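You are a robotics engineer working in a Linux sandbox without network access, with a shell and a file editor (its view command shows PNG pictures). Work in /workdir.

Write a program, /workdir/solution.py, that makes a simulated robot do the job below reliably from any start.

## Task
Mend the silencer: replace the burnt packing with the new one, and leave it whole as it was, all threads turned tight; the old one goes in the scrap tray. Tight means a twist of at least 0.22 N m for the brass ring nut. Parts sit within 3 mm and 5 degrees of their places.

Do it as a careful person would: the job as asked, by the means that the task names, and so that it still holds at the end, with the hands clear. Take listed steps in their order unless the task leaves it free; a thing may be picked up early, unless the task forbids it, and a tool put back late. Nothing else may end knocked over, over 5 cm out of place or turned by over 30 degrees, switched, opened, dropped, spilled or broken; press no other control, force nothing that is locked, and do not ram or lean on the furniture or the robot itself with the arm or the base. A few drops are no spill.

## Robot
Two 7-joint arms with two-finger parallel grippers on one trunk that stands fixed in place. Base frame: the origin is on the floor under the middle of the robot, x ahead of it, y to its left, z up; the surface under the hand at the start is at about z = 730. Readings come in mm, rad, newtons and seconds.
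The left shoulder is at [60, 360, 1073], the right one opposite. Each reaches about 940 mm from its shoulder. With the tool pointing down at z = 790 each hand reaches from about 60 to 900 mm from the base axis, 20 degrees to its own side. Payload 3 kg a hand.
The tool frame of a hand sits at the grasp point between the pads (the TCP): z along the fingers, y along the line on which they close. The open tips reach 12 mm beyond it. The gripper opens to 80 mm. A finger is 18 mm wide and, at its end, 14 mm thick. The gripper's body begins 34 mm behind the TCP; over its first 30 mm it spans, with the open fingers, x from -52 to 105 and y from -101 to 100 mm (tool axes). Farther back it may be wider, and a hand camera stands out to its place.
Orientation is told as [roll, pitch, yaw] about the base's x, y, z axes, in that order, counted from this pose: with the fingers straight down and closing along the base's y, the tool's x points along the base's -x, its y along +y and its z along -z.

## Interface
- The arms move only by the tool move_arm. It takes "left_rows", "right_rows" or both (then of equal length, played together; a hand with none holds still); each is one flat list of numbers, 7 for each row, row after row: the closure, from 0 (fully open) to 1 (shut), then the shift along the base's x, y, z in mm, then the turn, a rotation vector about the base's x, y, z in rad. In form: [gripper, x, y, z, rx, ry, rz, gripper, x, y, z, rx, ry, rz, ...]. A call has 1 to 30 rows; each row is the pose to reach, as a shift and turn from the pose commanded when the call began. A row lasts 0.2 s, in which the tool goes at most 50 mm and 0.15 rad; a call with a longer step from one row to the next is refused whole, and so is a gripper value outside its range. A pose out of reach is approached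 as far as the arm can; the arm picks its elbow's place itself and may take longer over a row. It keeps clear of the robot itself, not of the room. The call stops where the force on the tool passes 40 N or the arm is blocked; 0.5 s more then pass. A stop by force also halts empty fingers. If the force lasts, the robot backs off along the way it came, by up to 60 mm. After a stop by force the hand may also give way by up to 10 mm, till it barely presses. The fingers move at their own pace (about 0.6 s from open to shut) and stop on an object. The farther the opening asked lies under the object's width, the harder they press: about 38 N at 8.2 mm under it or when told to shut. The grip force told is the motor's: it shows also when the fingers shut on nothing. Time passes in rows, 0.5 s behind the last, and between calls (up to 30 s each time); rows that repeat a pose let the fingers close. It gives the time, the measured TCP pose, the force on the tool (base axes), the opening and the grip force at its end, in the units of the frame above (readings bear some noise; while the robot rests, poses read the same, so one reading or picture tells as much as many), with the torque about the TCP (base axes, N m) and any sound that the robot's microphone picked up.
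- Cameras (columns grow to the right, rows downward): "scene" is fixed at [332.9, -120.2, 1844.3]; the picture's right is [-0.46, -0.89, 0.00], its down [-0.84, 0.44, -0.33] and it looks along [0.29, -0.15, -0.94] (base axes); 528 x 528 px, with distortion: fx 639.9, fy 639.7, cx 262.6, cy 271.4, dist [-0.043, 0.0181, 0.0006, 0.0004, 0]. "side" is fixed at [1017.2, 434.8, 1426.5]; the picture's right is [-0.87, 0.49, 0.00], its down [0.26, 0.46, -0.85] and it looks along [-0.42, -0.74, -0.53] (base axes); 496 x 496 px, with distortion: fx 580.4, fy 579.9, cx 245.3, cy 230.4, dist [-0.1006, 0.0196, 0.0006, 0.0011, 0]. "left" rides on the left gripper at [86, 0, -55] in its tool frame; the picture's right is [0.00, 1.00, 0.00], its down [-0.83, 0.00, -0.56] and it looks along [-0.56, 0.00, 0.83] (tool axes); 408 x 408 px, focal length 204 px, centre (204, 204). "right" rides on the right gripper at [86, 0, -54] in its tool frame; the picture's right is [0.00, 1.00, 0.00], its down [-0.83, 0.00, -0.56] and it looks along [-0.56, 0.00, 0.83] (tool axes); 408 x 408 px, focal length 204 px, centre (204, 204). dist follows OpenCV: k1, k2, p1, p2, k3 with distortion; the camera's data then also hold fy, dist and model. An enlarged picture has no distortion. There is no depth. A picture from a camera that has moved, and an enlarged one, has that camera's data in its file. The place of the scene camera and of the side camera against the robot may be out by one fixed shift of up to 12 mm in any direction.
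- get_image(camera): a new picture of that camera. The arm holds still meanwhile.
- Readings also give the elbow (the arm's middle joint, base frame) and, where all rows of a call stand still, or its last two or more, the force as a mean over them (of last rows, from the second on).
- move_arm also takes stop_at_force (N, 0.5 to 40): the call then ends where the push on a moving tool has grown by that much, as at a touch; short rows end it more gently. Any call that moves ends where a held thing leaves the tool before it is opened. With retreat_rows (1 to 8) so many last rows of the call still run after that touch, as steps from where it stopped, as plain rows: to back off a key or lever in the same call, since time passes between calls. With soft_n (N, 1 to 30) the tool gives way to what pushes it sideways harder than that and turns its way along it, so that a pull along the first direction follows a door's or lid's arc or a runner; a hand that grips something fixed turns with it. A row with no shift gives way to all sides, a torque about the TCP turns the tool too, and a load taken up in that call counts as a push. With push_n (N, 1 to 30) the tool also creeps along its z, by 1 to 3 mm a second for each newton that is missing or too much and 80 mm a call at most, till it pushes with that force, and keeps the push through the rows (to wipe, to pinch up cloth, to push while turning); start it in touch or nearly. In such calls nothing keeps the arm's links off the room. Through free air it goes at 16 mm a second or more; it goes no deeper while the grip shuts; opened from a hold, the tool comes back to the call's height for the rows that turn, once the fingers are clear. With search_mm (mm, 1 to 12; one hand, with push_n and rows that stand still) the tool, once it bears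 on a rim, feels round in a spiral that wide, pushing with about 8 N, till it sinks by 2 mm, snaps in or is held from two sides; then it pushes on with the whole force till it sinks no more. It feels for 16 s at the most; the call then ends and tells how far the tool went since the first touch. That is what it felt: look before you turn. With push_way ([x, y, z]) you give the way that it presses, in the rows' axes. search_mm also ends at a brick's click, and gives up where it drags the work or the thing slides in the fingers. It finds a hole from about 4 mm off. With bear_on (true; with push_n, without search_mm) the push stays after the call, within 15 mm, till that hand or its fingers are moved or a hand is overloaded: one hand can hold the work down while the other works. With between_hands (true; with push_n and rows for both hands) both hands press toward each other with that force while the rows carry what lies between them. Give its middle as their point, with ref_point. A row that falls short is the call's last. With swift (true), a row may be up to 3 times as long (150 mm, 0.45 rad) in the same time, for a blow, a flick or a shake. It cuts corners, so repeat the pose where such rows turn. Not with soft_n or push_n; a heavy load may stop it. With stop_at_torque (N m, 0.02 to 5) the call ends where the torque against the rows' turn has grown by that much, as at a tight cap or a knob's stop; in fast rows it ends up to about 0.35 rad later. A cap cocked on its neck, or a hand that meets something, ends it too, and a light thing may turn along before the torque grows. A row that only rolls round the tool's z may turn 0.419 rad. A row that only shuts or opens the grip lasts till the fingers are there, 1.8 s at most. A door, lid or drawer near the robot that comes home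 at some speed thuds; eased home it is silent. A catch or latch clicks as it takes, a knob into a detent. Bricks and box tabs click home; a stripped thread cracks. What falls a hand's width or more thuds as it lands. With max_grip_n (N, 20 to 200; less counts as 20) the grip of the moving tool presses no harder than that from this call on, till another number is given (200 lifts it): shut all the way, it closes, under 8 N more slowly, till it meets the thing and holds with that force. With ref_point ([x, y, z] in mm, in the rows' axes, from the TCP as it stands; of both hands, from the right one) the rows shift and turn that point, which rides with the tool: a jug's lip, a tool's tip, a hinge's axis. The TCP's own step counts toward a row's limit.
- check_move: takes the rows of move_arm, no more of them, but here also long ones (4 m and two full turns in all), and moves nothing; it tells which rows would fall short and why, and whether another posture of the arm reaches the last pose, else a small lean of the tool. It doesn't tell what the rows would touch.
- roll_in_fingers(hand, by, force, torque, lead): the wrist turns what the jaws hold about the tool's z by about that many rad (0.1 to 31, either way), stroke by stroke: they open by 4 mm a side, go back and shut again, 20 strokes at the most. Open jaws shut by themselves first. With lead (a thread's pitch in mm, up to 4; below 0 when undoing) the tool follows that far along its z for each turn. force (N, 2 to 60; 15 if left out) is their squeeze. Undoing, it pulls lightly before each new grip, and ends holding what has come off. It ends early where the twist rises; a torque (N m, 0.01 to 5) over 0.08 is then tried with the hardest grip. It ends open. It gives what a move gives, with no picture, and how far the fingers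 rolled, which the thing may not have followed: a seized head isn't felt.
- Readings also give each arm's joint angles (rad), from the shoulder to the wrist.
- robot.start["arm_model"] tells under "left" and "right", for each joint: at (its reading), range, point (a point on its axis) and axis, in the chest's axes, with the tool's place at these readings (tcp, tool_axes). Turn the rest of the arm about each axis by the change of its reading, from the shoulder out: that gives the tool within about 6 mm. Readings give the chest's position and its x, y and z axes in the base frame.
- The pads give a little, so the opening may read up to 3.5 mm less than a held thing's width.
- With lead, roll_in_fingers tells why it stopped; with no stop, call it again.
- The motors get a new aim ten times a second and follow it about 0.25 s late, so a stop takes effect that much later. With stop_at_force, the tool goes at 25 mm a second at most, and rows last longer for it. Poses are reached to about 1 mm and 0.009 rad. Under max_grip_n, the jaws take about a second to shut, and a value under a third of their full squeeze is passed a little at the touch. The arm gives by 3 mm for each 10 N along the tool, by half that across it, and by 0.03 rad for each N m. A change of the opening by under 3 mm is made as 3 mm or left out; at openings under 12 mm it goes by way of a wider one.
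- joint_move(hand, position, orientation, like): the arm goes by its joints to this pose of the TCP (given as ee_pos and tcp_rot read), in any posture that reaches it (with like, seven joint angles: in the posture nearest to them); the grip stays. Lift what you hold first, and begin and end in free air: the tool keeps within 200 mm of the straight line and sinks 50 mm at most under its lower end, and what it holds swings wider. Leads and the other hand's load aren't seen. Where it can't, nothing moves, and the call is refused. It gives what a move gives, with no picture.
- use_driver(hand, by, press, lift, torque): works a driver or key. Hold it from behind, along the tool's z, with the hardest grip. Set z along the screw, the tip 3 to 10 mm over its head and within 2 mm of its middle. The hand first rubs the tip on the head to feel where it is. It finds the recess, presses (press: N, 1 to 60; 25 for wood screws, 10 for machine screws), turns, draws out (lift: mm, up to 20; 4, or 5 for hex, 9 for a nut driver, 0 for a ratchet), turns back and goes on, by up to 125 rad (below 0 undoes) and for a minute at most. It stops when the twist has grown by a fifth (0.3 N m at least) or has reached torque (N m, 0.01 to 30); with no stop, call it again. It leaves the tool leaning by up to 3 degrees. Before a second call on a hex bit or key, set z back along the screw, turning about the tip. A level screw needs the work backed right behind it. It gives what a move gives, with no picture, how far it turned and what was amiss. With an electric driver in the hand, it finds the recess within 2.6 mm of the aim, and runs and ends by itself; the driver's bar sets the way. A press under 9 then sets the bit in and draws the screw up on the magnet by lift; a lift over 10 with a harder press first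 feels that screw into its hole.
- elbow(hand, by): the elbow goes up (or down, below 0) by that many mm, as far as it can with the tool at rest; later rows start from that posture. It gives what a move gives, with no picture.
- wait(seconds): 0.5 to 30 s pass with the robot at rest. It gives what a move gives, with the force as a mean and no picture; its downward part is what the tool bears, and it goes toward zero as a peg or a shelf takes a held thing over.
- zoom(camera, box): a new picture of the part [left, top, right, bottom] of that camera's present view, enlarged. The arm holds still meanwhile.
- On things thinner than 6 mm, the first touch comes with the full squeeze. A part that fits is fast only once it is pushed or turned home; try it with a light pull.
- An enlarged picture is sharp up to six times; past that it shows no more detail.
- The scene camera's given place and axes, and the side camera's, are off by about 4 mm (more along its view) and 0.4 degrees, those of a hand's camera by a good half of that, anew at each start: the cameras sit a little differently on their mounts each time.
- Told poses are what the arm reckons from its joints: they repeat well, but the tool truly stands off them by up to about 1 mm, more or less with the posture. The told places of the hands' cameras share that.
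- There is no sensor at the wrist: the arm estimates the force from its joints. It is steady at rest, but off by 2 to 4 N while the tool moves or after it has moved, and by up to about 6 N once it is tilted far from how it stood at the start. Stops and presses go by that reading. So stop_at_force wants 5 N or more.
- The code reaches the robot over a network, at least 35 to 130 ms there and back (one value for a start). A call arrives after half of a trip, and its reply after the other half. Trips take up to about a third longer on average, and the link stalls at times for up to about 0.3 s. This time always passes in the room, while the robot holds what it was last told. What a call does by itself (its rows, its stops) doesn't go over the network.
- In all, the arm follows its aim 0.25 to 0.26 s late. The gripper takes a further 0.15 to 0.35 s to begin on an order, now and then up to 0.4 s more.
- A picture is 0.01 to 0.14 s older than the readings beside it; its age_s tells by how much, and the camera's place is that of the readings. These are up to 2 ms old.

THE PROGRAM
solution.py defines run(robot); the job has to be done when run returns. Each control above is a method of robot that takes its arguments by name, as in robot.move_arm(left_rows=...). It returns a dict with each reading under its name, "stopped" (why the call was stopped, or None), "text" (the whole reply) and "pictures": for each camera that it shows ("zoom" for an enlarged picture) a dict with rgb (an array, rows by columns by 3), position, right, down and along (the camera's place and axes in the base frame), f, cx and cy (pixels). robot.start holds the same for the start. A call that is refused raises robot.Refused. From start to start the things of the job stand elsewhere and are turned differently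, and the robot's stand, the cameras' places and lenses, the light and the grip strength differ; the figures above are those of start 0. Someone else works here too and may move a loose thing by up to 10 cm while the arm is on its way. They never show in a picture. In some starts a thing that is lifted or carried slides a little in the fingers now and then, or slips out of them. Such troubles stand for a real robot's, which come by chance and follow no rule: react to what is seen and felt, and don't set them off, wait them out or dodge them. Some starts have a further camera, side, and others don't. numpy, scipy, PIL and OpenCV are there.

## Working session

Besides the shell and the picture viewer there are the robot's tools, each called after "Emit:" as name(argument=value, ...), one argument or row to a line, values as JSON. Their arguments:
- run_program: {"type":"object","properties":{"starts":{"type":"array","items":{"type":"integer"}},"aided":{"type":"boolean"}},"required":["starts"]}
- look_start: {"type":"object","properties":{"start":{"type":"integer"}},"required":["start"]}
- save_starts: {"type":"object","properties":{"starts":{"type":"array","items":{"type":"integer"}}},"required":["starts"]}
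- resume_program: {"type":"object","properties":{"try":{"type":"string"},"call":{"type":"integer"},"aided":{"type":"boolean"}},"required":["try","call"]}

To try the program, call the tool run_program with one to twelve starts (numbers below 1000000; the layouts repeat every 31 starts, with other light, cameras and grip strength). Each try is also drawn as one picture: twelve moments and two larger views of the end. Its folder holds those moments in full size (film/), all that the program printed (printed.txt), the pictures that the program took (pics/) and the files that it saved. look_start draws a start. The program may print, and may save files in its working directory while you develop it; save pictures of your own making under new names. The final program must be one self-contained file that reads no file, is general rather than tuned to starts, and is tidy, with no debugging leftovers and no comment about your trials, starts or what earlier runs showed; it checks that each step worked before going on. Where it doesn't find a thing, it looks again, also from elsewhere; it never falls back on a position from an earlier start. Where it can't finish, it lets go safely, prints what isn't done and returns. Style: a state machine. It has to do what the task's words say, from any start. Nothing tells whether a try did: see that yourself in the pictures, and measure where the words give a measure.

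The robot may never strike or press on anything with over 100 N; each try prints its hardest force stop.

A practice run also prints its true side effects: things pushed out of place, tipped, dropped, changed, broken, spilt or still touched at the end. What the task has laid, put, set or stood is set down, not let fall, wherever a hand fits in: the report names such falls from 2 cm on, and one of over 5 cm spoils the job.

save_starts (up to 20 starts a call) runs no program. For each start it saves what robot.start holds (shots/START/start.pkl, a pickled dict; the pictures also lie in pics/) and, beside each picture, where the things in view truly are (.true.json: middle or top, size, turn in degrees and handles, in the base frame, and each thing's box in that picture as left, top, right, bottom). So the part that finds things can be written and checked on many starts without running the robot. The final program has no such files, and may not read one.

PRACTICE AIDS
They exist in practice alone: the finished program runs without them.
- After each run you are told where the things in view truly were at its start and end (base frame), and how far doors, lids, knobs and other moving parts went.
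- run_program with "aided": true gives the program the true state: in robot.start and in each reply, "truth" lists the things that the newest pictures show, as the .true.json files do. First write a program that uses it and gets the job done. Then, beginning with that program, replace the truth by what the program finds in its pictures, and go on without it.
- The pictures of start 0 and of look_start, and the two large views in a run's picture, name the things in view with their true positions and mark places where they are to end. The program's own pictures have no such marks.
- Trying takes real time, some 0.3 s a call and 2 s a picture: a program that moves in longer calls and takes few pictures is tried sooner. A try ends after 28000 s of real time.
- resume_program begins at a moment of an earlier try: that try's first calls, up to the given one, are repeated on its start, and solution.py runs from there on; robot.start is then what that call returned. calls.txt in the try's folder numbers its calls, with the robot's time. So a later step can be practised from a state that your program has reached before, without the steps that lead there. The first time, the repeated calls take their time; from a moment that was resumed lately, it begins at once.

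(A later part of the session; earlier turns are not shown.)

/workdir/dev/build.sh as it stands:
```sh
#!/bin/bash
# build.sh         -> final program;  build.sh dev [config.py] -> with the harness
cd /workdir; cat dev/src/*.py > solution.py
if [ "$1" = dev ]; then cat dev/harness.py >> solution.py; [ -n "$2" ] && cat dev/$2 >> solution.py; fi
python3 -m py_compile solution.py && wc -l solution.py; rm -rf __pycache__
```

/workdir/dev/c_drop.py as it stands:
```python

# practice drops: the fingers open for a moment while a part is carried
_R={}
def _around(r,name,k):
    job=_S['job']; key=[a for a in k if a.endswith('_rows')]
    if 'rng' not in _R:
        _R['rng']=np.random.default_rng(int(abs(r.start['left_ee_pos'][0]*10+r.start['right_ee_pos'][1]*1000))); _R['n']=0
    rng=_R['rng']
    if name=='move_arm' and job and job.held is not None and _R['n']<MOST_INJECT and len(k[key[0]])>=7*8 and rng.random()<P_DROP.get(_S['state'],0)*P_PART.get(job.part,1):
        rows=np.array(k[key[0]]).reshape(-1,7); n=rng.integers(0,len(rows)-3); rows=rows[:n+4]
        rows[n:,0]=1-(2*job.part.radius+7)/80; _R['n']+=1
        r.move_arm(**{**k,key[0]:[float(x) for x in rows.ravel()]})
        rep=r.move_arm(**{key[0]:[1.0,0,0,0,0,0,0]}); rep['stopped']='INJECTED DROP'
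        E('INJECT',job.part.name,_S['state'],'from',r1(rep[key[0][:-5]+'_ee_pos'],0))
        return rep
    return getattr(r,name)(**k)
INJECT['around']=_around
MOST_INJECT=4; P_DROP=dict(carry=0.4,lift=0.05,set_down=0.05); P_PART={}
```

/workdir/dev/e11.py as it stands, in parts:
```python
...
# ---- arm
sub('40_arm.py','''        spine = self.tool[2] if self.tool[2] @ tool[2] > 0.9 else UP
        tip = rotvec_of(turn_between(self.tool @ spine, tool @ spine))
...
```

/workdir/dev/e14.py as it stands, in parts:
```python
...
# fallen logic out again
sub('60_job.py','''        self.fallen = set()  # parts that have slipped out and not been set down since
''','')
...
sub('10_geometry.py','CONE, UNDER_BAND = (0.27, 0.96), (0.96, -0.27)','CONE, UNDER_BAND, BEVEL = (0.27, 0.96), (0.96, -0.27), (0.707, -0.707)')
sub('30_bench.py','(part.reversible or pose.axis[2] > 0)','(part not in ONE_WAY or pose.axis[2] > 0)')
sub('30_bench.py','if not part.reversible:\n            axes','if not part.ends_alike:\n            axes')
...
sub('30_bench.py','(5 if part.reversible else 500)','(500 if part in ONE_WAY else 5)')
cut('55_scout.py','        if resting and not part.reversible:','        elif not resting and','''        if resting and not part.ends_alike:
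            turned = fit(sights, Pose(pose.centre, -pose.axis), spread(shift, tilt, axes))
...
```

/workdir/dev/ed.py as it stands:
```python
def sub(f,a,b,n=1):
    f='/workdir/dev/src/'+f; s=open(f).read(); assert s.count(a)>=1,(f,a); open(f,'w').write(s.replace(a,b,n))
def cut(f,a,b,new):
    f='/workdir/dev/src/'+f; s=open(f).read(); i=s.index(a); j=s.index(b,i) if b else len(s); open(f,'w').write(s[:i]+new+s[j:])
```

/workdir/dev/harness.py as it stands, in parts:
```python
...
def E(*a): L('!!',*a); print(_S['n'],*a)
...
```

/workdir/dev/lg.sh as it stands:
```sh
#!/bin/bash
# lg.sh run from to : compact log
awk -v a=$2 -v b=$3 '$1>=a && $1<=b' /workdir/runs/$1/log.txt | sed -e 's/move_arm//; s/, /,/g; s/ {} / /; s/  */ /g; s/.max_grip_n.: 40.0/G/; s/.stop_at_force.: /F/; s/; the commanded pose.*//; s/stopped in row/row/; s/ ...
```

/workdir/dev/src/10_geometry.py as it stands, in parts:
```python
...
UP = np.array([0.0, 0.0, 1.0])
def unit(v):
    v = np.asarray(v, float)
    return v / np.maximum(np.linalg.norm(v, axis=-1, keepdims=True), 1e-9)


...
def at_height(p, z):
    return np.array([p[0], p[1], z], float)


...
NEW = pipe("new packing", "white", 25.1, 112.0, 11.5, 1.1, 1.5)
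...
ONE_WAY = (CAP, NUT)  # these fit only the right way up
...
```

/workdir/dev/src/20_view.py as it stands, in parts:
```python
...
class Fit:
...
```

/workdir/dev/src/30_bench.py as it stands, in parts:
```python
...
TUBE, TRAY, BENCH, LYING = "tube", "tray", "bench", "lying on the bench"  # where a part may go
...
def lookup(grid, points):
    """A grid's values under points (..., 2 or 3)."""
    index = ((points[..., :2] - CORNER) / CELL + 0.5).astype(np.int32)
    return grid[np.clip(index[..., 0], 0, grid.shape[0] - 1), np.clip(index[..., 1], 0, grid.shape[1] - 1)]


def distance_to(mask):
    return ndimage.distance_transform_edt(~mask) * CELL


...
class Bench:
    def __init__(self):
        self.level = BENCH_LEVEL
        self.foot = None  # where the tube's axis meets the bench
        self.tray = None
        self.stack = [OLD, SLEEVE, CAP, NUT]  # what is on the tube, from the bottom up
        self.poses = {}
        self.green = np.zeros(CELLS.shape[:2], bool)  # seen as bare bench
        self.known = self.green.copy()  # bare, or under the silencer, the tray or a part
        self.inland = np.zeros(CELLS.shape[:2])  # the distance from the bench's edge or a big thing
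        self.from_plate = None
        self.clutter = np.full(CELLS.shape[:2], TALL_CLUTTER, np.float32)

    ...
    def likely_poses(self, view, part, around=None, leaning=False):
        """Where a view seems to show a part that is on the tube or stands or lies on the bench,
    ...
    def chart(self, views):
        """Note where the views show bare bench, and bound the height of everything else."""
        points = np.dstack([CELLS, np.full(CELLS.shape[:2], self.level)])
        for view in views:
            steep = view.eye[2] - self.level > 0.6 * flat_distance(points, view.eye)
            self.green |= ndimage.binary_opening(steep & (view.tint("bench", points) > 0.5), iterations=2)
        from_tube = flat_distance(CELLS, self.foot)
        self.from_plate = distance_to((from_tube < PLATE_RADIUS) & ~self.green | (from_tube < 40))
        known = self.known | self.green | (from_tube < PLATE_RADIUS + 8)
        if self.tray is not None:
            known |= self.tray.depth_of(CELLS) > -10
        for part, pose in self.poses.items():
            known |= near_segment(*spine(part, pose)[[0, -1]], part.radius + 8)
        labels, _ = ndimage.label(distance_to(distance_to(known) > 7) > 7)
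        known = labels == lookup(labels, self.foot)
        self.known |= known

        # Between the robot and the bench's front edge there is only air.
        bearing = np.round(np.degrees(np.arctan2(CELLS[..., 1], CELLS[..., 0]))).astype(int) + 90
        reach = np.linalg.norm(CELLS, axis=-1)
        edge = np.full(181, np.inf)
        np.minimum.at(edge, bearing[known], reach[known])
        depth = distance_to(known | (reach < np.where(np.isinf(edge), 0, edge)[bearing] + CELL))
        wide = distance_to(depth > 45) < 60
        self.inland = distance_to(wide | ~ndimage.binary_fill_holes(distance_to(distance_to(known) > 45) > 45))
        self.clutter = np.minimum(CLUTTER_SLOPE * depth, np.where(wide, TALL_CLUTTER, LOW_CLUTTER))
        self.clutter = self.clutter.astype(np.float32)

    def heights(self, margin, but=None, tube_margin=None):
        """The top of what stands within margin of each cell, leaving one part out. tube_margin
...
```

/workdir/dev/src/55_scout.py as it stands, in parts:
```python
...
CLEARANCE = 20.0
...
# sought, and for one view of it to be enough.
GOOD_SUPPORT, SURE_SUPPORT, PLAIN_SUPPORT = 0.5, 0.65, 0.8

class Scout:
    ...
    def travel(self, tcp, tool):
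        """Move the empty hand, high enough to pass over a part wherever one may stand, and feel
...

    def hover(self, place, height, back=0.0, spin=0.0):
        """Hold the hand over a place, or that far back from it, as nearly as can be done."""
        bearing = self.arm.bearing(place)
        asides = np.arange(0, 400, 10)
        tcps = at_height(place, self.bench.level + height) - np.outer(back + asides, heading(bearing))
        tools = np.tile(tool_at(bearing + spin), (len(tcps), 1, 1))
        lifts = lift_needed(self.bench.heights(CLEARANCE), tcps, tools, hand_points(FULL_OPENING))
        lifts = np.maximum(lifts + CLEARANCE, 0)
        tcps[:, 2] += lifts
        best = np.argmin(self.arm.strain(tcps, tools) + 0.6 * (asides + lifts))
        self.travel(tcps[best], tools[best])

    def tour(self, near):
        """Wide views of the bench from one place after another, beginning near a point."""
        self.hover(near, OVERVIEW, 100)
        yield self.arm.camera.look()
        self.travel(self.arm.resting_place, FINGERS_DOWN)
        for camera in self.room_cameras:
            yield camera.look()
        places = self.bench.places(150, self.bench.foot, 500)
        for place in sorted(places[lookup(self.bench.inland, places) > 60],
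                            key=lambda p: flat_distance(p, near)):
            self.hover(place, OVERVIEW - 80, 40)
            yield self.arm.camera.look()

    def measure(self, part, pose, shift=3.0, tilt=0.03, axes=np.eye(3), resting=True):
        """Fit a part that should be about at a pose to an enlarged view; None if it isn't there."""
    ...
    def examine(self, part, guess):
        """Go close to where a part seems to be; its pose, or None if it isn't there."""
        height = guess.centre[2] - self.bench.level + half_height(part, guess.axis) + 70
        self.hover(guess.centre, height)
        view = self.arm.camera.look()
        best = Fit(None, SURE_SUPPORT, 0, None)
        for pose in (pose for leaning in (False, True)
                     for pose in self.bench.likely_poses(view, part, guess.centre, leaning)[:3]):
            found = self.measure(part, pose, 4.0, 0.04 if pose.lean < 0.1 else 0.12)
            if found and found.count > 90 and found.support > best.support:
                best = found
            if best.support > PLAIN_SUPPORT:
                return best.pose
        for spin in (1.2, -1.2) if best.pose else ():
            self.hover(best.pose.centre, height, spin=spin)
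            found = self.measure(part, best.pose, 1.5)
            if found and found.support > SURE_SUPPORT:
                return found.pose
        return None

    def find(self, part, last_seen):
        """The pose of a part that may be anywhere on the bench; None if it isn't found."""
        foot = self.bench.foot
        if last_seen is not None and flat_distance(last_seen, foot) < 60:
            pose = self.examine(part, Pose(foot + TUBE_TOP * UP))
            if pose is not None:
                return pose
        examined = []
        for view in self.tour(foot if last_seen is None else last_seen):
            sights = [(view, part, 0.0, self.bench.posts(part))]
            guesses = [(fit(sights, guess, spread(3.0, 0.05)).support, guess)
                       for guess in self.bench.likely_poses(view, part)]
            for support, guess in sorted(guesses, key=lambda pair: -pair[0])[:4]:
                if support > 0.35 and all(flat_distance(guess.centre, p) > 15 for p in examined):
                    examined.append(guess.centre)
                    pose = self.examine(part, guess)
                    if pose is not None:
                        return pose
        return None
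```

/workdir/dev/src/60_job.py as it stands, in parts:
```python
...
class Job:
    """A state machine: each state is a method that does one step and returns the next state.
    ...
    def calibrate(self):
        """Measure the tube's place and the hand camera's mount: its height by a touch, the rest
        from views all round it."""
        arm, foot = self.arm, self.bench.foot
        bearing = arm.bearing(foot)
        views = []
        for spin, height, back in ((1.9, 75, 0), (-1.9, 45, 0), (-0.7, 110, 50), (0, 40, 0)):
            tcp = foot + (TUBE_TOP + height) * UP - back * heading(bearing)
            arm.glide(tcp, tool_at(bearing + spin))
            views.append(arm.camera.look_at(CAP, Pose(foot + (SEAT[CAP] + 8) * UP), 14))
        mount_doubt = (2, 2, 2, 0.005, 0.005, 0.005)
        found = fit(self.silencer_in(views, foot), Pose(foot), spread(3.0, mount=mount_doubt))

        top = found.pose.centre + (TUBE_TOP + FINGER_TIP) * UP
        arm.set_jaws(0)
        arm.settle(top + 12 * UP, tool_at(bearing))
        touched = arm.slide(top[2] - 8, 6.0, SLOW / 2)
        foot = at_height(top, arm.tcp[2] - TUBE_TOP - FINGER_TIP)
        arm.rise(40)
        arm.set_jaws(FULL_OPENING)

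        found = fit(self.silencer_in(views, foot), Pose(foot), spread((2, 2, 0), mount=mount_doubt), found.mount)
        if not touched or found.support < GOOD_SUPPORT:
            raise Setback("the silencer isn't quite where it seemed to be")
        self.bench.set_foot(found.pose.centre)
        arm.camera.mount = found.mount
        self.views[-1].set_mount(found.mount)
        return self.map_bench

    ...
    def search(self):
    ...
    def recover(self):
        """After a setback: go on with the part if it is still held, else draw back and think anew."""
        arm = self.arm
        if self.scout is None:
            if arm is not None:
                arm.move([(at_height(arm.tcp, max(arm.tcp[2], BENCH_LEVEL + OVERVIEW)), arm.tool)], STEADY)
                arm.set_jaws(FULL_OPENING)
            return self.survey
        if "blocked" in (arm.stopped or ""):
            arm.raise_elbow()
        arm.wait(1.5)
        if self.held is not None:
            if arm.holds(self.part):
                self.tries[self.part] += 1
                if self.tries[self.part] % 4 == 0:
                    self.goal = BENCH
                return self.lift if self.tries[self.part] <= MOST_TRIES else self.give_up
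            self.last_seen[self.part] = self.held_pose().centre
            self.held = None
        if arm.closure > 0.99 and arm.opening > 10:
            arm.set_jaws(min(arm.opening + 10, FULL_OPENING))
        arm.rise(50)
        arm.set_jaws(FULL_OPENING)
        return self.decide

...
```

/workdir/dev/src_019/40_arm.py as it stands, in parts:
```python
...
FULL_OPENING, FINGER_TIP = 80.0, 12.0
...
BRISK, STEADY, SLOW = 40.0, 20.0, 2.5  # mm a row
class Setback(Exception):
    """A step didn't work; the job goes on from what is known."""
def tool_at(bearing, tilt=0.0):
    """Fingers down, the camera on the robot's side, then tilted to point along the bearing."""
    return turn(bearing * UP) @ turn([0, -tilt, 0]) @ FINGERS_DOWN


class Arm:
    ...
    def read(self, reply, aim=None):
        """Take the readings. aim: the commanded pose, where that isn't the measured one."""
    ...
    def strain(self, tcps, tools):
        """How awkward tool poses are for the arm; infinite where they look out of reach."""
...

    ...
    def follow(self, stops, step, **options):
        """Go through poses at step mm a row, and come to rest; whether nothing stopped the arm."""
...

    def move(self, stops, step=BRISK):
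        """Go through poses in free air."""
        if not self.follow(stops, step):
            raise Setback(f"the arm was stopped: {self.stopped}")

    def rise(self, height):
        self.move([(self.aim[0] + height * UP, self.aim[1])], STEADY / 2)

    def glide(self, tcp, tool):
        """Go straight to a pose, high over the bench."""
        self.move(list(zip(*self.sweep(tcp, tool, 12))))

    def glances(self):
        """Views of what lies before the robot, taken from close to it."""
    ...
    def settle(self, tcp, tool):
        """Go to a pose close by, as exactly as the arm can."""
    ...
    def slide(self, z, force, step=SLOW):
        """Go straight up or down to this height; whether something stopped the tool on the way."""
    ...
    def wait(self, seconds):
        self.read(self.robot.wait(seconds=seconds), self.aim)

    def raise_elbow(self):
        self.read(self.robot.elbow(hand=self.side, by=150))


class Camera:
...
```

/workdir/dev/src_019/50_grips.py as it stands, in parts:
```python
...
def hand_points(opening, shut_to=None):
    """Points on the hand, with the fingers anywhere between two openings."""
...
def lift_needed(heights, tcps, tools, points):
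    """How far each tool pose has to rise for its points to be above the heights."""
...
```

```bash
cd /workdir/dev; grep '!!' ../runs/021_start20/log.txt | cut -c1-170 | head -24; ./lg.sh 021_start19 5 42 220 | grep -v "{G}"
```

```text
43 195s !! INJECT ring nut carry from [742.0, -337.0, 959.0]
43 200s !! SLID brass ring nut [-1.0, 0.0, 6.0] [-85.0, 403.0, 221.0] at [ 526. -687.  737.] tilt 180 carry
43 200s !! setback the arm was stopped: INJECTED DROP
86 275s !! INJECT end cap carry from [719.0, -379.0, 922.0]
86 279s !! SLID blue end cap [-1.0, -0.0, 11.0] [1.0, -8.0, 181.0] at [ 718. -386.  741.] tilt 0 carry
86 279s !! setback the arm was stopped: INJECTED DROP
127 374s !! INJECT burnt packing carry from [620.0, -252.0, 887.0]
127 382s !! setback the arm was stopped: INJECTED DROP
149 420s !! INJECT new packing carry from [793.0, -162.0, 910.0]
149 424s !! SLID new packing [24.0, -1.0, 45.0] [36.0, 47.0, 122.0] at [ 806. -109.  786.] tilt 0 carry
149 424s !! setback the arm was stopped: INJECTED DROP
220 570s !! make_room ring nut
226 609s !! TRAY MOVED [ 620. -255.] [ 614. -175.] make_room
230 615s !! MOVED burnt packing [ 644. -261.  790.] [ 637. -183.  790.] tilt 0 search tcp [457.0, -164.0, 1078.0]
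260 655s !! search stopped in row 18 (right hand): the force on the tool passed its limit at 40 N (the readings are from after th
260 655s !! setback the arm was stopped: stopped in row 18 (right hand): the force on the tool passed its limit at 40 N (the readings are from after the stop); the comman
262 658s !! recover stopped in row 2 (right hand): the arm was blocked; the commanded pose is now the measured one
262 658s !! setback the arm was stopped: stopped in row 2 (right hand): the arm was blocked; the commanded pose is now the measured one
263 659s !! recover ['right hand out of reach, approached as far as the arm can: row 1']
265 662s !! recover stopped in row 3 (right hand): the arm was blocked; the commanded pose is now the measured one
265 662s !! setback the arm was stopped: stopped in row 3 (right hand): the arm was blocked; the commanded pose is now the measured one
266 663s !! recover ['right hand out of reach, approached as far as the arm can: row 1']
268 666s !! recover stopped in row 2 (right hand): the arm was blocked; the commanded pose is now the measured one
268 666s !! setback the arm was stopped: stopped in row 2 (right hand): the arm was blocked; the commanded pose is now the measured one
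5 7s 3 [329.8,-199.9,1179.5] [0.0,0.0,0.0] F [0.2,1.5,0.3] w 79.9 q7 0.621 el [-64.0,-473.0,1353.0] 
6 9s 11 [630.3,331.9,1079.8] [0.0,0.002,-0.049] F [-0.9,0.7,-0.7] w 79.9 q7 0.014 el [162.0,360.0,1383.0] 
8 9s fit ring nut sup 0.88 n 310 [750.7,321.7,733.9] lean 0.0 ERR [-2.3,-0.3,3.9] 0 tint 0.92
8 9s == calibrate None None
9 14s 17 [750.8,321.6,1005.2] [0.002,-0.002,1.846] F [-0.7,0.4,-0.3] w 79.9 q7 1.934 el [284.0,358.0,1310.0] 
11 20s 30 [750.3,320.9,975.2] [-0.002,-0.002,-1.958] F [-0.4,0.5,-0.2] w 79.9 q7 -1.653 el [297.0,427.0,1287.0] 
12 21s 2 [750.2,321.5,975.0] [-0.002,-0.002,-1.955] F [-1.0,0.5,0.7] w 79.9 q7 -1.649 el [297.0,428.0,1288.0] 
14 24s 12 [700.6,324.8,1040.3] [0.0,-0.002,-0.758] F [-0.2,0.8,-0.2] w 79.9 q7 -0.572 el [237.0,394.0,1345.0] 
16 27s 8 [750.1,321.7,969.8] [-0.002,-0.003,-0.056] F [-0.3,1.5,-0.3] w 79.9 q7 0.136 el [294.0,391.0,1299.0] 
17 27s fit ring nut sup 0.91 n 1144 [753.0,322.6,734.8] lean 0.0 ERR [-0.0,0.6,4.8] 0 tint 0.80 mount [-2.054,0.027,0.935,-0.006,-0.004,0.002]
19 30s 4 [752.7,322.6,954.9] [-0.002,-0.003,-0.056] F [-0.2,0.1,0.8] w 0.0 q7 0.15 el [299.0,396.0,1292.0] 
20 35s 19 {F6.0} [752.9,322.2,938.4] [-0.001,-0.003,-0.056] F [-1.3,1.1,5.2] w 0.0 q7 0.157 el [304.0,396.0,1287.0] 
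21 37s 7 [752.3,322.4,974.5] [-0.002,-0.003,-0.056] F [0.2,0.6,-0.9] w 0.0 q7 0.141 el [294.0,394.0,1298.0] 
22 38s fit ring nut sup 0.91 n 1000 [753.0,322.6,730.4] lean 0.0 ERR [-0.0,0.6,0.4] 0 tint 0.80 mount [-2.088,0.071,5.263,-0.006,-0.004,0.003]
22 38s !! setback the silencer isn't quite where it seemed to be
22 38s == recover None None
23 41s 8 [751.9,321.9,1079.9] [-0.002,-0.003,-0.056] F [-0.8,0.0,-0.8] w 79.9 q7 0.11 el [276.0,385.0,1317.0] 
24 42s == survey None None
25 43s 3 [329.7,-199.9,1179.5] [0.0,0.0,0.0] F [0.2,1.0,1.0] w 79.9 q7 0.62 el [-64.0,-473.0,1353.0] 
26 46s 14 [329.1,200.2,1179.5] [0.002,-0.002,0.004] F [0.1,0.0,0.6] w 79.9 q7 0.159 el [-137.0,301.0,1327.0] 
29 48s 3 [329.8,-199.9,1179.5] [0.0,0.0,0.0] F [-0.9,1.6,1.4] w 79.9 q7 0.62 el [-64.0,-473.0,1353.0] 
30 51s 11 [630.0,332.0,1080.4] [0.0,-0.004,-0.043] F [-0.1,1.4,-0.1] w 79.9 q7 0.026 el [161.0,362.0,1383.0] 
32 51s fit ring nut sup 0.87 n 311 [750.3,321.7,734.0] lean 0.0 ERR [-2.7,-0.3,4.0] 0 tint 0.90
32 51s == calibrate None None
33 55s 17 [749.6,321.5,1005.0] [-0.002,0.004,1.848] F [0.8,-0.2,0.7] w 79.9 q7 1.967 el [283.0,369.0,1311.0] 
35 62s 30 [750.1,321.1,975.4] [0.0,0.001,-1.958] F [-0.6,0.9,-0.3] w 79.9 q7 -1.599 el [298.0,445.0,1280.0] 
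36 62s 2 [749.8,321.3,975.1] [0.0,0.004,-1.955] F [-0.5,0.4,0.0] w 79.9 q7 -1.595 el [298.0,445.0,1280.0] 
38 66s 12 [699.6,324.6,1040.5] [0.0,-0.004,-0.757] F [0.4,0.1,-0.9] w 79.9 q7 -0.524 el [238.0,411.0,1342.0] 
40 68s 8 [750.0,321.7,970.2] [-0.002,-0.003,-0.058] F [0.1,0.8,-0.1] w 79.9 q7 0.185 el [295.0,407.0,1295.0] 
41 68s fit ring nut sup 0.90 n 1080 [752.8,322.6,734.3] lean 0.0 ERR [-0.2,0.6,4.3] 0 tint 0.80 mount [-2.096,0.062,0.984,-0.007,-0.003,0.004]
```

View /workdir/runs/021_start20/film.png

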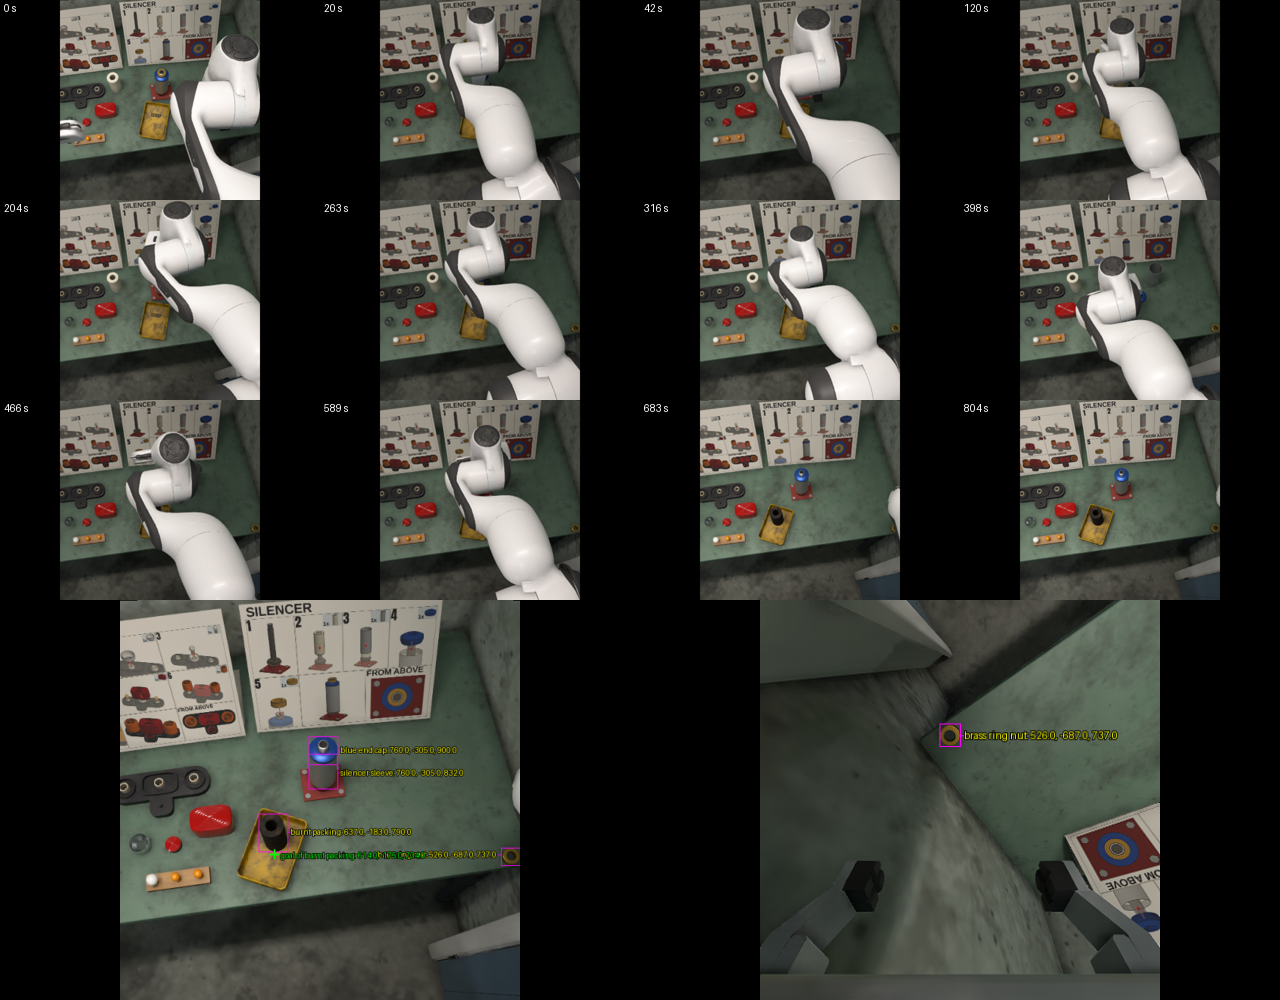

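```bash
cd /workdir/dev; ./lg.sh 021_start20 47 80 150 | grep -v "{G}\|{F7" | head -40; ./lg.sh 021_start20 220 262 170 | grep -v "{G}\| fit " | head -40
```

```text
47 211s 23 [759.2,-303.6,1003.5] [0.004,0.0,0.079] F [0.1,0.3,-0.2] w 79.6 q7 0.028 el [292.0,-351.0,1303.0] 
49 213s 7 [642.0,-339.8,1080.6] [0.004,0.0,0.03] F [0.6,0.8,0.6] w 79.6 q7 0.009 el [172.0,-358.0,1380.0] 
50 213s fit ring nut sup 0.57 n 144 [551.3,-213.6,753.8] lean 85.9 ERR [25.3,473.4,16.8] 180 tint 0.98
50 213s fit ring nut sup 0.47 n 177 [545.8,-229.6,752.4] lean 86.7 ERR [19.8,457.4,15.4] 180 tint 0.90
50 213s fit ring nut sup 0.59 n 144 [536.3,-257.5,752.4] lean 85.7 ERR [10.3,429.5,15.4] 180 tint 0.90
50 213s fit ring nut sup 0.55 n 177 [541.4,-240.4,752.8] lean 87.6 ERR [15.4,446.6,15.8] 180 tint 0.85
50 213s fit ring nut sup 0.52 n 128 [552.3,-210.6,750.7] lean 87.0 ERR [26.3,476.4,13.7] 180 tint 1.00
50 213s fit ring nut sup 0.56 n 140 [573.5,-289.5,752.4] lean 85.2 ERR [47.5,397.5,15.4] 180 tint 1.00
51 220s 9 [539.7,-258.8,892.7] [0.002,0.0,0.202] F [-0.4,-0.4,-0.3] w 79.6 q7 0.028 el [181.0,-341.0,1376.0] 
54 223s fit ring nut sup 0.40 n 112 [563.5,-287.2,752.6] lean 84.2 ERR [37.5,399.8,15.6] 180 tint 0.60
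55 223s fit ring nut sup 0.42 n 114 [552.1,-283.8,754.1] lean 84.4 ERR [26.1,403.2,17.1] 180 tint 0.60
56 223s fit ring nut sup 0.21 n 177 [549.0,-270.3,742.6] lean 4.0 ERR [23.0,416.7,5.6] 180 tint 1.00
56 223s fit ring nut sup 0.20 n 177 [549.1,-269.8,742.6] lean 0.0 ERR [23.1,417.2,5.6] 180 tint 1.00
57 223s fit ring nut sup 0.54 n 112 [532.2,-256.6,759.4] lean 61.5 ERR [6.2,430.4,22.4] 180 tint 0.98
58 223s fit ring nut sup 0.55 n 112 [536.6,-244.5,758.8] lean 60.5 ERR [10.6,442.5,21.8] 180 tint 1.00
59 223s fit ring nut sup 0.61 n 112 [545.6,-221.5,751.6] lean 65.4 ERR [19.6,465.5,14.6] 180 tint 0.60
60 230s 5 [551.9,-218.1,892.6] [0.005,0.0,0.281] F [0.2,0.3,-0.6] w 79.6 q7 0.033 el [196.0,-332.0,1369.0] 
63 233s fit ring nut sup 0.26 n 171 [540.5,-259.1,754.2] lean 91.8 ERR [14.5,427.9,17.2] 180 tint 0.90
64 233s fit ring nut sup 0.21 n 169 [557.6,-202.7,751.2] lean 86.2 ERR [31.6,484.3,14.2] 180 tint 0.90
65 233s fit ring nut sup 0.29 n 171 [551.6,-225.4,753.5] lean 87.8 ERR [25.6,461.6,16.5] 180 tint 1.00
66 233s fit ring nut sup 0.57 n 112 [537.5,-258.9,750.2] lean 61.3 ERR [11.5,428.1,13.2] 180 tint 1.00
67 233s fit ring nut sup 0.61 n 110 [537.3,-247.5,757.0] lean 61.1 ERR [11.3,439.5,20.0] 180 tint 1.00
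68 233s fit ring nut sup 0.70 n 112 [549.3,-210.7,756.0] lean 61.2 ERR [23.3,476.3,19.0] 180 tint 1.00
69 241s 13 [549.6,-210.4,892.9] [0.002,0.0,1.493] F [0.7,-0.8,-0.3] w 79.6 q7 -1.124 el [197.0,-338.0,1368.0] 
71 244s fit ring nut sup 0.22 n 169 [552.6,-213.2,754.8] lean 62.9 ERR [26.6,473.8,17.8] 180 tint 0.64
72 250s 22 [549.2,-211.0,893.1] [0.005,0.003,-0.906] F [-0.2,1.0,0.0] w 79.6 q7 1.208 el [192.0,-324.0,1369.0] 
74 253s fit ring nut sup 0.67 n 112 [548.7,-210.5,754.5] lean 61.5 ERR [22.7,476.5,17.5] 180 tint 1.00
75 253s == decide ring nut bench
75 253s == reach end cap bench
79 263s 12 [759.6,-303.6,956.4] [0.0,0.004,0.075] F [-1.1,0.6,-0.3] w 79.6 q7 0.052 el [303.0,-355.0,1291.0] 
79 263s == grasp end cap bench
80 264s 3 [759.5,-303.6,956.4] [0.0,0.004,0.075] F [-1.1,0.5,-0.2] w 79.6 q7 0.052 el [303.0,-355.0,1291.0] 
220 570s == decide end cap tube
220 570s == reach ring nut tube
220 570s !! make_room ring nut
220 570s == make_room ring nut tube
223 593s 9 [548.7,-210.5,893.0] [-0.004,-0.004,0.253] F [0.3,-0.6,-0.1] w 0.0 q7 0.044 el [190.0,-318.0,1369.0] 
224 598s 21 {F7.0} [548.9,-210.4,801.5] [-0.004,-0.004,0.253] F [-0.1,0.9,0.5] w 0.0 q7 0.021 el [249.0,-295.0,1332.0] 
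225 602s 25 {F6.0} [549.2,-211.4,777.3] [-0.004,-0.004,0.253] F [-0.4,-0.1,-0.8] w 0.0 q7 0.016 el [265.0,-291.0,1318.0] row 22: TOUCH
226 609s 30 {'push_n': 7.0,'push_way': [0,0,-1]} [549.9,-121.4,777.3] [-0.005,-0.007,0.259] F [-0.4,-2.1,6.7] w 0.0 q7 0.183 el [264.0,-254.0,1305.0] 
226 609s !! TRAY MOVED [ 620. -255.] [ 614. -175.] make_room
227 611s 8 [548.7,-120.6,824.4] [-0.005,-0.005,0.26] F [1.0,1.0,-0.7] w 0.0 q7 0.187 el [238.0,-267.0,1330.0] 
228 613s == decide ring nut tube
228 613s == search ring nut tube
229 615s 10 [456.9,-164.1,1077.6] [0.002,0.004,0.454] F [0.0,-0.5,-0.3] w 80.1 q7 0.005 el [42.0,-370.0,1399.0] 
230 615s !! MOVED burnt packing [ 644. -261. 790.] [ 637. -183. 790.] tilt 0 search tcp [457.0,-164.0,1078.0]
231 622s 11 [622.9,-233.6,889.0] [-0.002,0.007,0.222] F [-1.3,0.2,-1.0] w 80.1 q7 -0.037 el [237.0,-310.0,1343.0] 
232 624s 5 {F7.0} [622.7,-233.2,875.4] [-0.002,0.007,0.222] F [0.2,0.5,-0.2] w 80.1 q7 -0.054 el [243.0,-303.0,1337.0] 
240 630s 4 [577.6,-228.7,889.3] [-0.002,0.005,0.246] F [0.3,0.7,-0.1] w 80.1 q7 -0.033 el [209.0,-312.0,1360.0] 
241 633s 13 {F7.0} [577.9,-228.9,837.4] [-0.002,0.005,0.246] F [0.5,0.3,-0.3] w 80.1 q7 -0.052 el [239.0,-301.0,1340.0] 
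249 639s 5 [638.4,-213.0,889.5] [-0.002,0.005,0.246] F [0.1,0.9,0.1] w 80.1 q7 -0.04 el [247.0,-299.0,1333.0] 
250 640s 5 {F7.0} [638.5,-213.0,875.3] [-0.002,0.005,0.246] F [0.2,-0.3,0.0] w 80.1 q7 -0.044 el [254.0,-297.0,1328.0] 
258 648s 16 [328.5,-199.0,1176.7] [0.0,0.007,0.0] F [-1.3,2.2,0.3] w 80.1 q7 0.52 el [-86.0,-439.0,1355.0] 
260 655s 19 [509.5,-640.9,992.5] [-0.003,0.009,-0.551] F [0.0,-0.3,-0.3] w 80.1 q7 -0.035 el [148.0,-403.0,1385.0] row 18: the force on the tool passed its limit at 40 N 
260 655s !! search row 18: the force on the tool passed its limit at 40 N (the readings are from after th
260 655s !! setback the arm was stopped: row 18: the force on the tool passed its limit at 40 N (the readings are from after the stop)
260 655s == recover ring nut tube
261 658s wait 0 {'seconds': 1.5} [509.4,-640.7,992.5] [-0.003,0.007,-0.551] F [0.1,-0.4,0.1] w 80.1 q7 -0.035 el [147.0,-403.0,1385.0] 
262 658s 8 [509.7,-640.2,994.1] [-0.002,0.007,-0.551] F [0.4,0.1,-0.5] w 80.1 q7 -0.033 el [146.0,-403.0,1385.0] row 2: the arm was blocked
262 658s !! recover row 2: the arm was blocked
262 658s !! setback the arm was stopped: row 2: the arm was blocked
262 658s == recover ring nut tube
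```

```bash
cd /workdir/dev; cat > e15.py <<'E'
from ed import *
sub('60_job.py','touched = arm.slide(top[2] - 8, 6.0, SLOW / 2)','touched = arm.slide(top[2] - 15, 6.0, SLOW / 2)')
sub('60_job.py','arm.settle(top + 12 * UP, tool_at(bearing))','arm.settle(top + 14 * UP, tool_at(bearing))')
cut('55_scout.py','    def hover(','    def tour(','''    def hover(self, place, height, back=0.0, spin=0.0):
        """Hold the hand over a place, or that far back from it, as nearly as can be done. What
        lies beyond the bench may be a wall."""
        way = unit((place - self.arm.resting_place) * (1, 1, 0))
        asides = np.arange(0, 400, 10)
        tcps = at_height(place, self.bench.level + height) - np.outer(back + asides, way)
        tools = np.tile(tool_at(math.atan2(way[1], way[0]) + spin), (len(tcps), 1, 1))
        lifts = lift_needed(self.bench.heights(CLEARANCE), tcps, tools, hand_points(FULL_OPENING))
        lifts = np.maximum(lifts + CLEARANCE, 0)
        tcps[:, 2] += lifts
        cramp = np.maximum(150 - lookup(self.bench.from_beyond, tcps), 0)
        best = np.argmin(self.arm.strain(tcps, tools) + 0.6 * (asides + lifts) + 3 * cramp)
        self.travel(tcps[best], tools[best])

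''')
sub('30_bench.py','''        self.from_plate = None
''','''        self.from_plate = self.from_beyond = None  # the distances from these
''')
sub('30_bench.py','''        self.inland = distance_to(wide |''','''        self.from_beyond = distance_to(wide & (depth > 0))
        self.inland = distance_to(wide |''')
cut('55_scout.py','        best = Fit(None, SURE','    def find(','''        best = Fit(None, SURE_SUPPORT, 0, None)
        for pose in (pose for leaning in (False, True)
                     for pose in self.bench.likely_poses(view, part, guess.centre, leaning)[:3]):
            found = self.measure(part, pose, 4.0, 0.04 if pose.lean < 0.1 else 0.12)
            if found and found.count > 90 and found.support > best.support:
                best = found
            if best.support > PLAIN_SUPPORT:
                break
        if best.pose is None or best.support > PLAIN_SUPPORT and best.pose.lean == 0:
            return best.pose
        for spin in (1.2, -1.2):  # a chance likeness doesn't hold up from other sides
            self.hover(best.pose.centre, height, spin=spin)
            if self.measure(part, best.pose, 1.5) is None:
                return None
        return best.pose

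''')
sub('55_scout.py','= 0.5, 0.65, 0.8','= 0.5, 0.68, 0.8')
cut('40_arm.py','    def move(self','    def rise(','''    def move(self, stops, step=BRISK):
        """Go through poses in free air. If the arm meets something, it goes back part of the way."""
        way = [self.aim] + list(stops)
        if self.follow(stops, step):
            return
        trouble = self.stopped
        if "blocked" in trouble or "limit" in trouble:
            gaps = [np.linalg.norm(tcp - self.tcp) for tcp, _ in way]
            behind = way[:max(np.argmin(gaps), 1)]
            self.follow([pose for pose, gap in zip(behind, gaps) if gap < 100][::-1] or behind[-1:], STEADY)
        raise Setback(f"the arm was stopped: {trouble}")

''')
sub('60_job.py','''        if "blocked" in (arm.stopped or ""):
            arm.raise_elbow()
''','')
sub('40_arm.py','''
    def raise_elbow(self):
        self.read(self.robot.elbow(hand=self.side, by=150))
''','')
E
python3 e15.py; grep -n "elbow" ../runs/0*/log.txt | cut -d: -f1 | uniq -c; grep -l blocked ../runs/0*/log.txt
```

```text
     10 ../runs/021_start18/log.txt
     23 ../runs/021_start20/log.txt
../runs/014_start0/log.txt
../runs/021_start18/log.txt
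../runs/021_start20/log.txt
```

```bash
cd /workdir/dev; grep blocked ../runs/014_start0/log.txt | cut -c1-330 | head -5; python3 - <<'E'
import glob,re,numpy as np
for f in sorted(glob.glob('/workdir/runs/0[12][890-1]*/log.txt')):
    Z=[(float(m.group(3)),l.split()[0]) for l in open(f) if (m:=re.search(r'el \[(.*?), (.*?), (.*?)\]',l))]
    if Z and f[14:17]>='018': print(f[14:25],min(Z),end='; ')
E
./build.sh dev c_drop.py
```

```text
60 243s    roll_in_fingers 0 {'hand': 'right', 'by': -10, 'force': 30, 'lead': -1.5} [760.0, -256.5, 928.4] [0.004, 0.009, -1.985] F [1.1, 2.4, -0.7] w 34.5 the arm was blocked; the commanded pose is now the measured one ['fingers rolled: -8.151', 'strokes: 8']
60 243s !! unscrew the arm was blocked; the commanded pose is now the measured one
61 244s    move_arm 7 {'stop_at_force': 25.0} [760.0, -256.5, 928.4] [0.004, 0.007, -1.985] F [-0.6, -1.2, -1.0] w 34.5 stopped in row 2 (right hand): the arm was blocked; the commanded pose is now the measured one []
61 244s !! lift stopped in row 2 (right hand): the arm was blocked; the commanded pose is now the measured one
63 247s    move_arm 7 {'stop_at_force': 25.0} [760.0, -256.5, 928.4] [0.004, 0.005, -1.985] F [1.1, -1.6, -1.3] w 34.5 stopped in row 2 (right hand): the arm was blocked; the commanded pose is now the measured one []
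018_start1/ (1191.0, '121'); 018_start10 (1160.0, '53'); 018_start2/ (1342.0, '1'); 018_start3/ (1219.0, '206'); 018_start4/ (1150.0, '165'); 018_start6/ (1202.0, '162'); 018_start7/ (1173.0, '25'); 018_start8/ (1179.0, '169'); 019_start11 (1176.0, '25'); 019_start12 (1160.0, '109'); 019_start13 (1125.0, '194'); 019_start14 (1168.0, '25'); 019_start15 (1097.0, '202'); 019_start2/ (1165.0, '293'); 020_start11 (1149.0, '185'); 020_start13 (1209.0, '250'); 020_start15 (1132.0, '105'); 020_start18 (1124.0, '267'); 020_start19 (1132.0, '282'); 020_start20 (1158.0, '25'); 021_start13 (1175.0, '163'); 021_start18 (1102.0, '224'); 021_start19 (1093.0, '326'); 021_start20 (1170.0, '25'); 1891 solution.py
```

```bash
cd /workdir/dev; python3 - <<'E'
from ed import *
sub('60_job.py','''        arm.wait(1.5)
''','''        if "blocked" in (arm.stopped or ""):
            arm.raise_elbow()
        arm.wait(1.5)
''')
sub('40_arm.py','''        self.read(self.robot.wait(seconds=seconds), self.aim)
''','''        self.read(self.robot.wait(seconds=seconds), self.aim)

    def raise_elbow(self):
        self.read(self.robot.elbow(hand=self.side, by=150))
''')
E
cat > c_flip.py <<'E'

# practice: the cap and the nut are first turned upside down on the tube, to be put right again
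_F=dict(done=set(),now=None); _decide=Job.decide; _gp=Bench.goal_poses
def _d(self):
    b=self.bench; _F['now']=None
    if NEW in b.stack and b.stack[-1] in ONE_WAY and b.stack[-1] not in _F['done'] and len(b.poses)==5:
        p=b.stack[-1]; _F['done'].add(p); _F['now']=p; self.part,self.goal=p,TUBE; E('FLIP',p.name); return self.reach
    return _decide(self)
def _g(self,part,goal,shoulder):
    r=_gp(self,part,goal,shoulder)
    return [(p,0) for p,c in r if p.axis[2]<0] if _F['now'] is part else r
_d.__name__='decide'; Job.decide=_d; Bench.goal_poses=_g
E
./build.sh dev c_flip.py
```

```text
1890 solution.py
```

Emit:
run_program(
  starts=[21,22,26,29],
  aided=true,
)

```text
start 21: the program ran to its end; ended at 796 s after 277 calls; force stops 0; side effects: none; picture: runs/022_start21/film.png
truly, at the start (base frame, mm): new packing middle [800.0, -80.0, 786.0], turned -12.0 degrees; silencer sleeve middle [760.0, -255.0, 832.0], turned -90.0 degrees; blue end cap middle [760.0, -255.0, 900.0], turned -90.0 degrees; brass ring nut middle [760.0, -255.0, 918.0], turned -90.0 degrees; scrap tray top [616.0, -179.0, 734.0], turned -92.0 degrees; large white bulb middle [580.0, 133.0, 757.0], turned -90.0 degrees; small orange bulb middle [580.0, 85.0, 754.0], turned -90.0 degrees; small orange bulb middle [580.0, 37.0, 754.0], turned -90.0 degrees
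truly, at the end (base frame, mm): new packing middle [760.0, -256.0, 831.0], turned -8.0 degrees; silencer sleeve middle [760.0, -255.0, 832.0], turned -90.0 degrees; blue end cap middle [760.0, -255.0, 900.0], turned -136.0 degrees; brass ring nut middle [760.0, -255.0, 918.0], turned -85.0 degrees; burnt packing middle [620.0, -178.0, 790.0], turned -171.0 degrees; scrap tray top [616.0, -179.0, 734.0], turned -92.0 degrees
177 FLIP end cap
181 reach stopped in row 15 (right hand): the arm was blocked (forearm on something outside); the commanded pose is now 
182 reach stopped in row 2 (right hand): the arm was blocked (forearm on something outside); the commanded pose is now t
reach: the arm was stopped: stopped in row 15 (right hand): the arm was blocked (forearm on something outside); the commanded pose is now the measured one
183 recover ['right hand out of reach, approached as far as the arm can: row 1']
205 FLIP ring nut
The silencer is mended, its nut is tight, and the burnt packing is in the tray.
t 796.4 calls 277 cpu 60 setbacks 1

start 22: the program ran to its end; ended at 682 s after 278 calls; force stops 0; side effects: none; picture: runs/022_start22/film.png
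truly, at the start (base frame, mm): new packing middle [850.0, -244.0, 786.0], turned -86.0 degrees; silencer sleeve middle [760.0, -305.0, 832.0], turned -90.0 degrees; blue end cap middle [760.0, -305.0, 900.0], turned -90.0 degrees; brass ring nut middle [760.0, -305.0, 918.0], turned -90.0 degrees; scrap tray top [613.0, -175.0, 734.0], turned -91.0 degrees; small orange bulb middle [580.0, -13.0, 754.0], turned -90.0 degrees; small orange bulb middle [580.0, 35.0, 754.0], turned -90.0 degrees; large white bulb middle [580.0, 83.0, 757.0], turned -90.0 degrees
truly, at the end (base frame, mm): new packing middle [760.0, -306.0, 831.0], turned -90.0 degrees; silencer sleeve middle [760.0, -305.0, 832.0], turned -91.0 degrees; blue end cap middle [761.0, -305.0, 900.0], turned -89.0 degrees; brass ring nut middle [760.0, -305.0, 924.0], turned -35.0 degrees; burnt packing middle [614.0, -176.0, 790.0], turned -166.0 degrees; scrap tray top [613.0, -175.0, 734.0], turned -91.0 degrees
174 FLIP end cap
232 FLIP ring nut
carry: there is no way to set the ring nut down as it is held
carry: there is no way to set the ring nut down as it is held
carry: there is no way to set the ring nut down as it is held
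carry: there is no way to set the ring nut down as it is held
carry: there is no way to set the ring nut down as it is held
carry: there is no way to set the ring nut down as it is held
carry: there is no way to set the ring nut down as it is held
carry: there is no way to set the ring nut down as it is held
carry: there is no way to set the ring nut down as it is held
carry: there is no way to set the ring nut down as it is held
carry: there is no way to set the ring nut down as it is held
Not done: the silencer isn't put together with the new packing.
Not done: the ring nut hasn't been turned tight.
277 SLID brass ring nut [1.0, 1.0, 0.0] [-49.0, 0.0, -0.0] at [ 760. -305.  924.] tilt 0 give_up
278 SLID brass ring nut [-49.0, 0.0, -0.0] [-430.0, -107.0, 256.0] at [ 760. -305.  924.] tilt 0 give_up
t 682.3 calls 278 cpu 65 setbacks 11

start 26: the program ran to its end; ended at 554 s after 217 calls; force stops 0; side effects: none; picture: runs/022_start26/film.png
truly, at the start (base frame, mm): new packing middle [642.0, 472.0, 786.0], turned -172.0 degrees; silencer sleeve middle [753.0, 322.0, 832.0], turned -45.0 degrees; blue end cap middle [753.0, 322.0, 900.0], turned -45.0 degrees; brass ring nut middle [753.0, 322.0, 918.0], turned -45.0 degrees; scrap tray top [627.0, 257.0, 734.0], turned -42.0 degrees; large white bulb middle [351.0, 469.0, 757.0], turned -45.0 degrees; small orange bulb middle [385.0, 435.0, 754.0], turned -45.0 degrees; round orange lens middle [286.0, 569.0, 754.0], turned -45.0 degrees; small orange bulb middle [419.0, 401.0, 754.0], turned -45.0 degrees; round orange lens middle [357.0, 640.0, 754.0], turned -45.0 degrees; wide red lens middle [527.0, 456.0, 757.0], turned -45.0 degrees; chrome reflector bowl middle [392.0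, 555.0, 741.0], turned -45.0 degrees; red reflector button middle [436.0, 497.0, 737.0], turned -45.0 degrees; bulb rack middle [385.0, 435.0, 737.0], turned -45.0 degrees; black lamp housing middle [509.0, 601.0, 744.0], turned -45.0 degrees; yellow spark plug box middle [292.0, 691.0, 741.0], turned -45.0 degrees
truly, at the end (base frame, mm): new packing middle [753.0, 322.0, 831.0], turned 167.0 degrees; silencer sleeve middle [753.0, 322.0, 832.0], turned -48.0 degrees; blue end cap middle [753.0, 322.0, 904.0], turned -61.0 degrees; brass ring nut middle [756.0, 158.0, 737.0], turned 89.0 degrees; burnt packing middle [630.0, 255.0, 790.0], turned -38.0 degrees; scrap tray top [627.0, 257.0, 734.0], turned -42.0 degrees; door middle [435.0, -506.0, 999.0], turned to 0.1 degrees (shut 0.0, open 100.0)
truly, parts that move: door turns from 0 (shut) to 100 (open) degrees: 0.1 at the start, 0.1 to 0.1 on the way, 0.1 at the end
166 FLIP end cap
carry: there is no way to set the end cap down as it is held
carry: there is no way to set the end cap down as it is held
carry: there is no way to set the end cap down as it is held
carry: there is no way to set the end cap down as it is held
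carry: there is no way to set the end cap down as it is held
carry: there is no way to set the end cap down as it is held
carry: there is no way to set the end cap down as it is held
carry: there is no way to set the end cap down as it is held
carry: there is no way to set the end cap down as it is held
carry: there is no way to set the end cap down as it is held
carry: there is no way to set the end cap down as it is held
Not done: the silencer isn't put together with the new packing.
Not done: the ring nut hasn't been turned tight.
215 SLID blue end cap [-8.0, -0.0, -1.0] [2.0, 0.0, 0.0] at [753. 322. 904.] tilt 180 give_up
216 SLID blue end cap [2.0, 0.0, 0.0] [52.0, 0.0, -0.0] at [753. 322. 904.] tilt 180 give_up
217 SLID blue end cap [52.0, 0.0, -0.0] [-423.0, 121.0, 276.0] at [753. 322. 904.] tilt 180 give_up
t 553.5 calls 217 cpu 51 setbacks 11

start 29: the program ran to its end; ended at 556 s after 219 calls; force stops 0; side effects: none; picture: runs/022_start29/film.png
truly, at the start (base frame, mm): new packing middle [709.0, 377.0, 786.0], turned 112.0 degrees; silencer sleeve middle [788.0, 286.0, 832.0], turned -45.0 degrees; blue end cap middle [788.0, 286.0, 900.0], turned -45.0 degrees; brass ring nut middle [788.0, 286.0, 918.0], turned -45.0 degrees; scrap tray top [613.0, 266.0, 734.0], turned -61.0 degrees; large white bulb middle [387.0, 433.0, 757.0], turned -45.0 degrees; small orange bulb middle [421.0, 399.0, 754.0], turned -45.0 degrees; small orange bulb middle [455.0, 365.0, 754.0], turned -45.0 degrees; wide red lens middle [562.0, 421.0, 757.0], turned -45.0 degrees; bulb rack middle [421.0, 399.0, 737.0], turned -45.0 degrees; red reflector button middle [472.0, 462.0, 737.0], turned -45.0 degrees; round orange lens middle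 [322.0, 534.0, 754.0], turned -45.0 degrees; chrome reflector bowl middle [428.0, 520.0, 741.0], turned -45.0 degrees; round orange lens middle [393.0, 604.0, 754.0], turned -45.0 degrees
truly, at the end (base frame, mm): new packing middle [789.0, 286.0, 831.0], turned 98.0 degrees; silencer sleeve middle [789.0, 286.0, 832.0], turned -45.0 degrees; blue end cap middle [789.0, 286.0, 900.0], turned -45.0 degrees; brass ring nut middle [727.0, 124.0, 737.0], turned 82.0 degrees; burnt packing middle [615.0, 269.0, 790.0], turned -34.0 degrees; scrap tray top [613.0, 266.0, 734.0], turned -61.0 degrees; door middle [470.0, -541.0, 999.0], turned to 0.1 degrees (shut 0.0, open 100.0)
truly, parts that move: door turns from 0 (shut) to 100 (open) degrees: 0.1 at the start, 0.1 to 0.1 on the way, 0.1 at the end
43 carry ['heard: thud']
43 SLID brass ring nut [-2.0, -0.0, 6.0] [21.0, -20.0, 102.0] at [728. 125. 739.] tilt 1 carry
carry: the arm was stopped: stopped in row 28 (left hand): the held thing left the tool; the commanded pose is now the measured one
170 FLIP end cap
carry: there is no way to set the end cap down as it is held
carry: there is no way to set the end cap down as it is held
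carry: there is no way to set the end cap down as it is held
carry: there is no way to set the end cap down as it is held
carry: there is no way to set the end cap down as it is held
carry: there is no way to set the end cap down as it is held
carry: there is no way to set the end cap down as it is held
carry: there is no way to set the end cap down as it is held
carry: there is no way to set the end cap down as it is held
carry: there is no way to set the end cap down as it is held
carry: there is no way to set the end cap down as it is held
Not done: the silencer isn't put together with the new packing.
Not done: the ring nut hasn't been turned tight.
218 SLID blue end cap [-7.0, 0.0, 1.0] [-57.0, -0.0, 1.0] at [789. 286. 900.] tilt 0 give_up
219 SLID blue end cap [-57.0, -0.0, 1.0] [-459.0, 88.0, 279.0] at [789. 286. 900.] tilt 0 give_up
t 555.5 calls 219 cpu 54 setbacks 12
```

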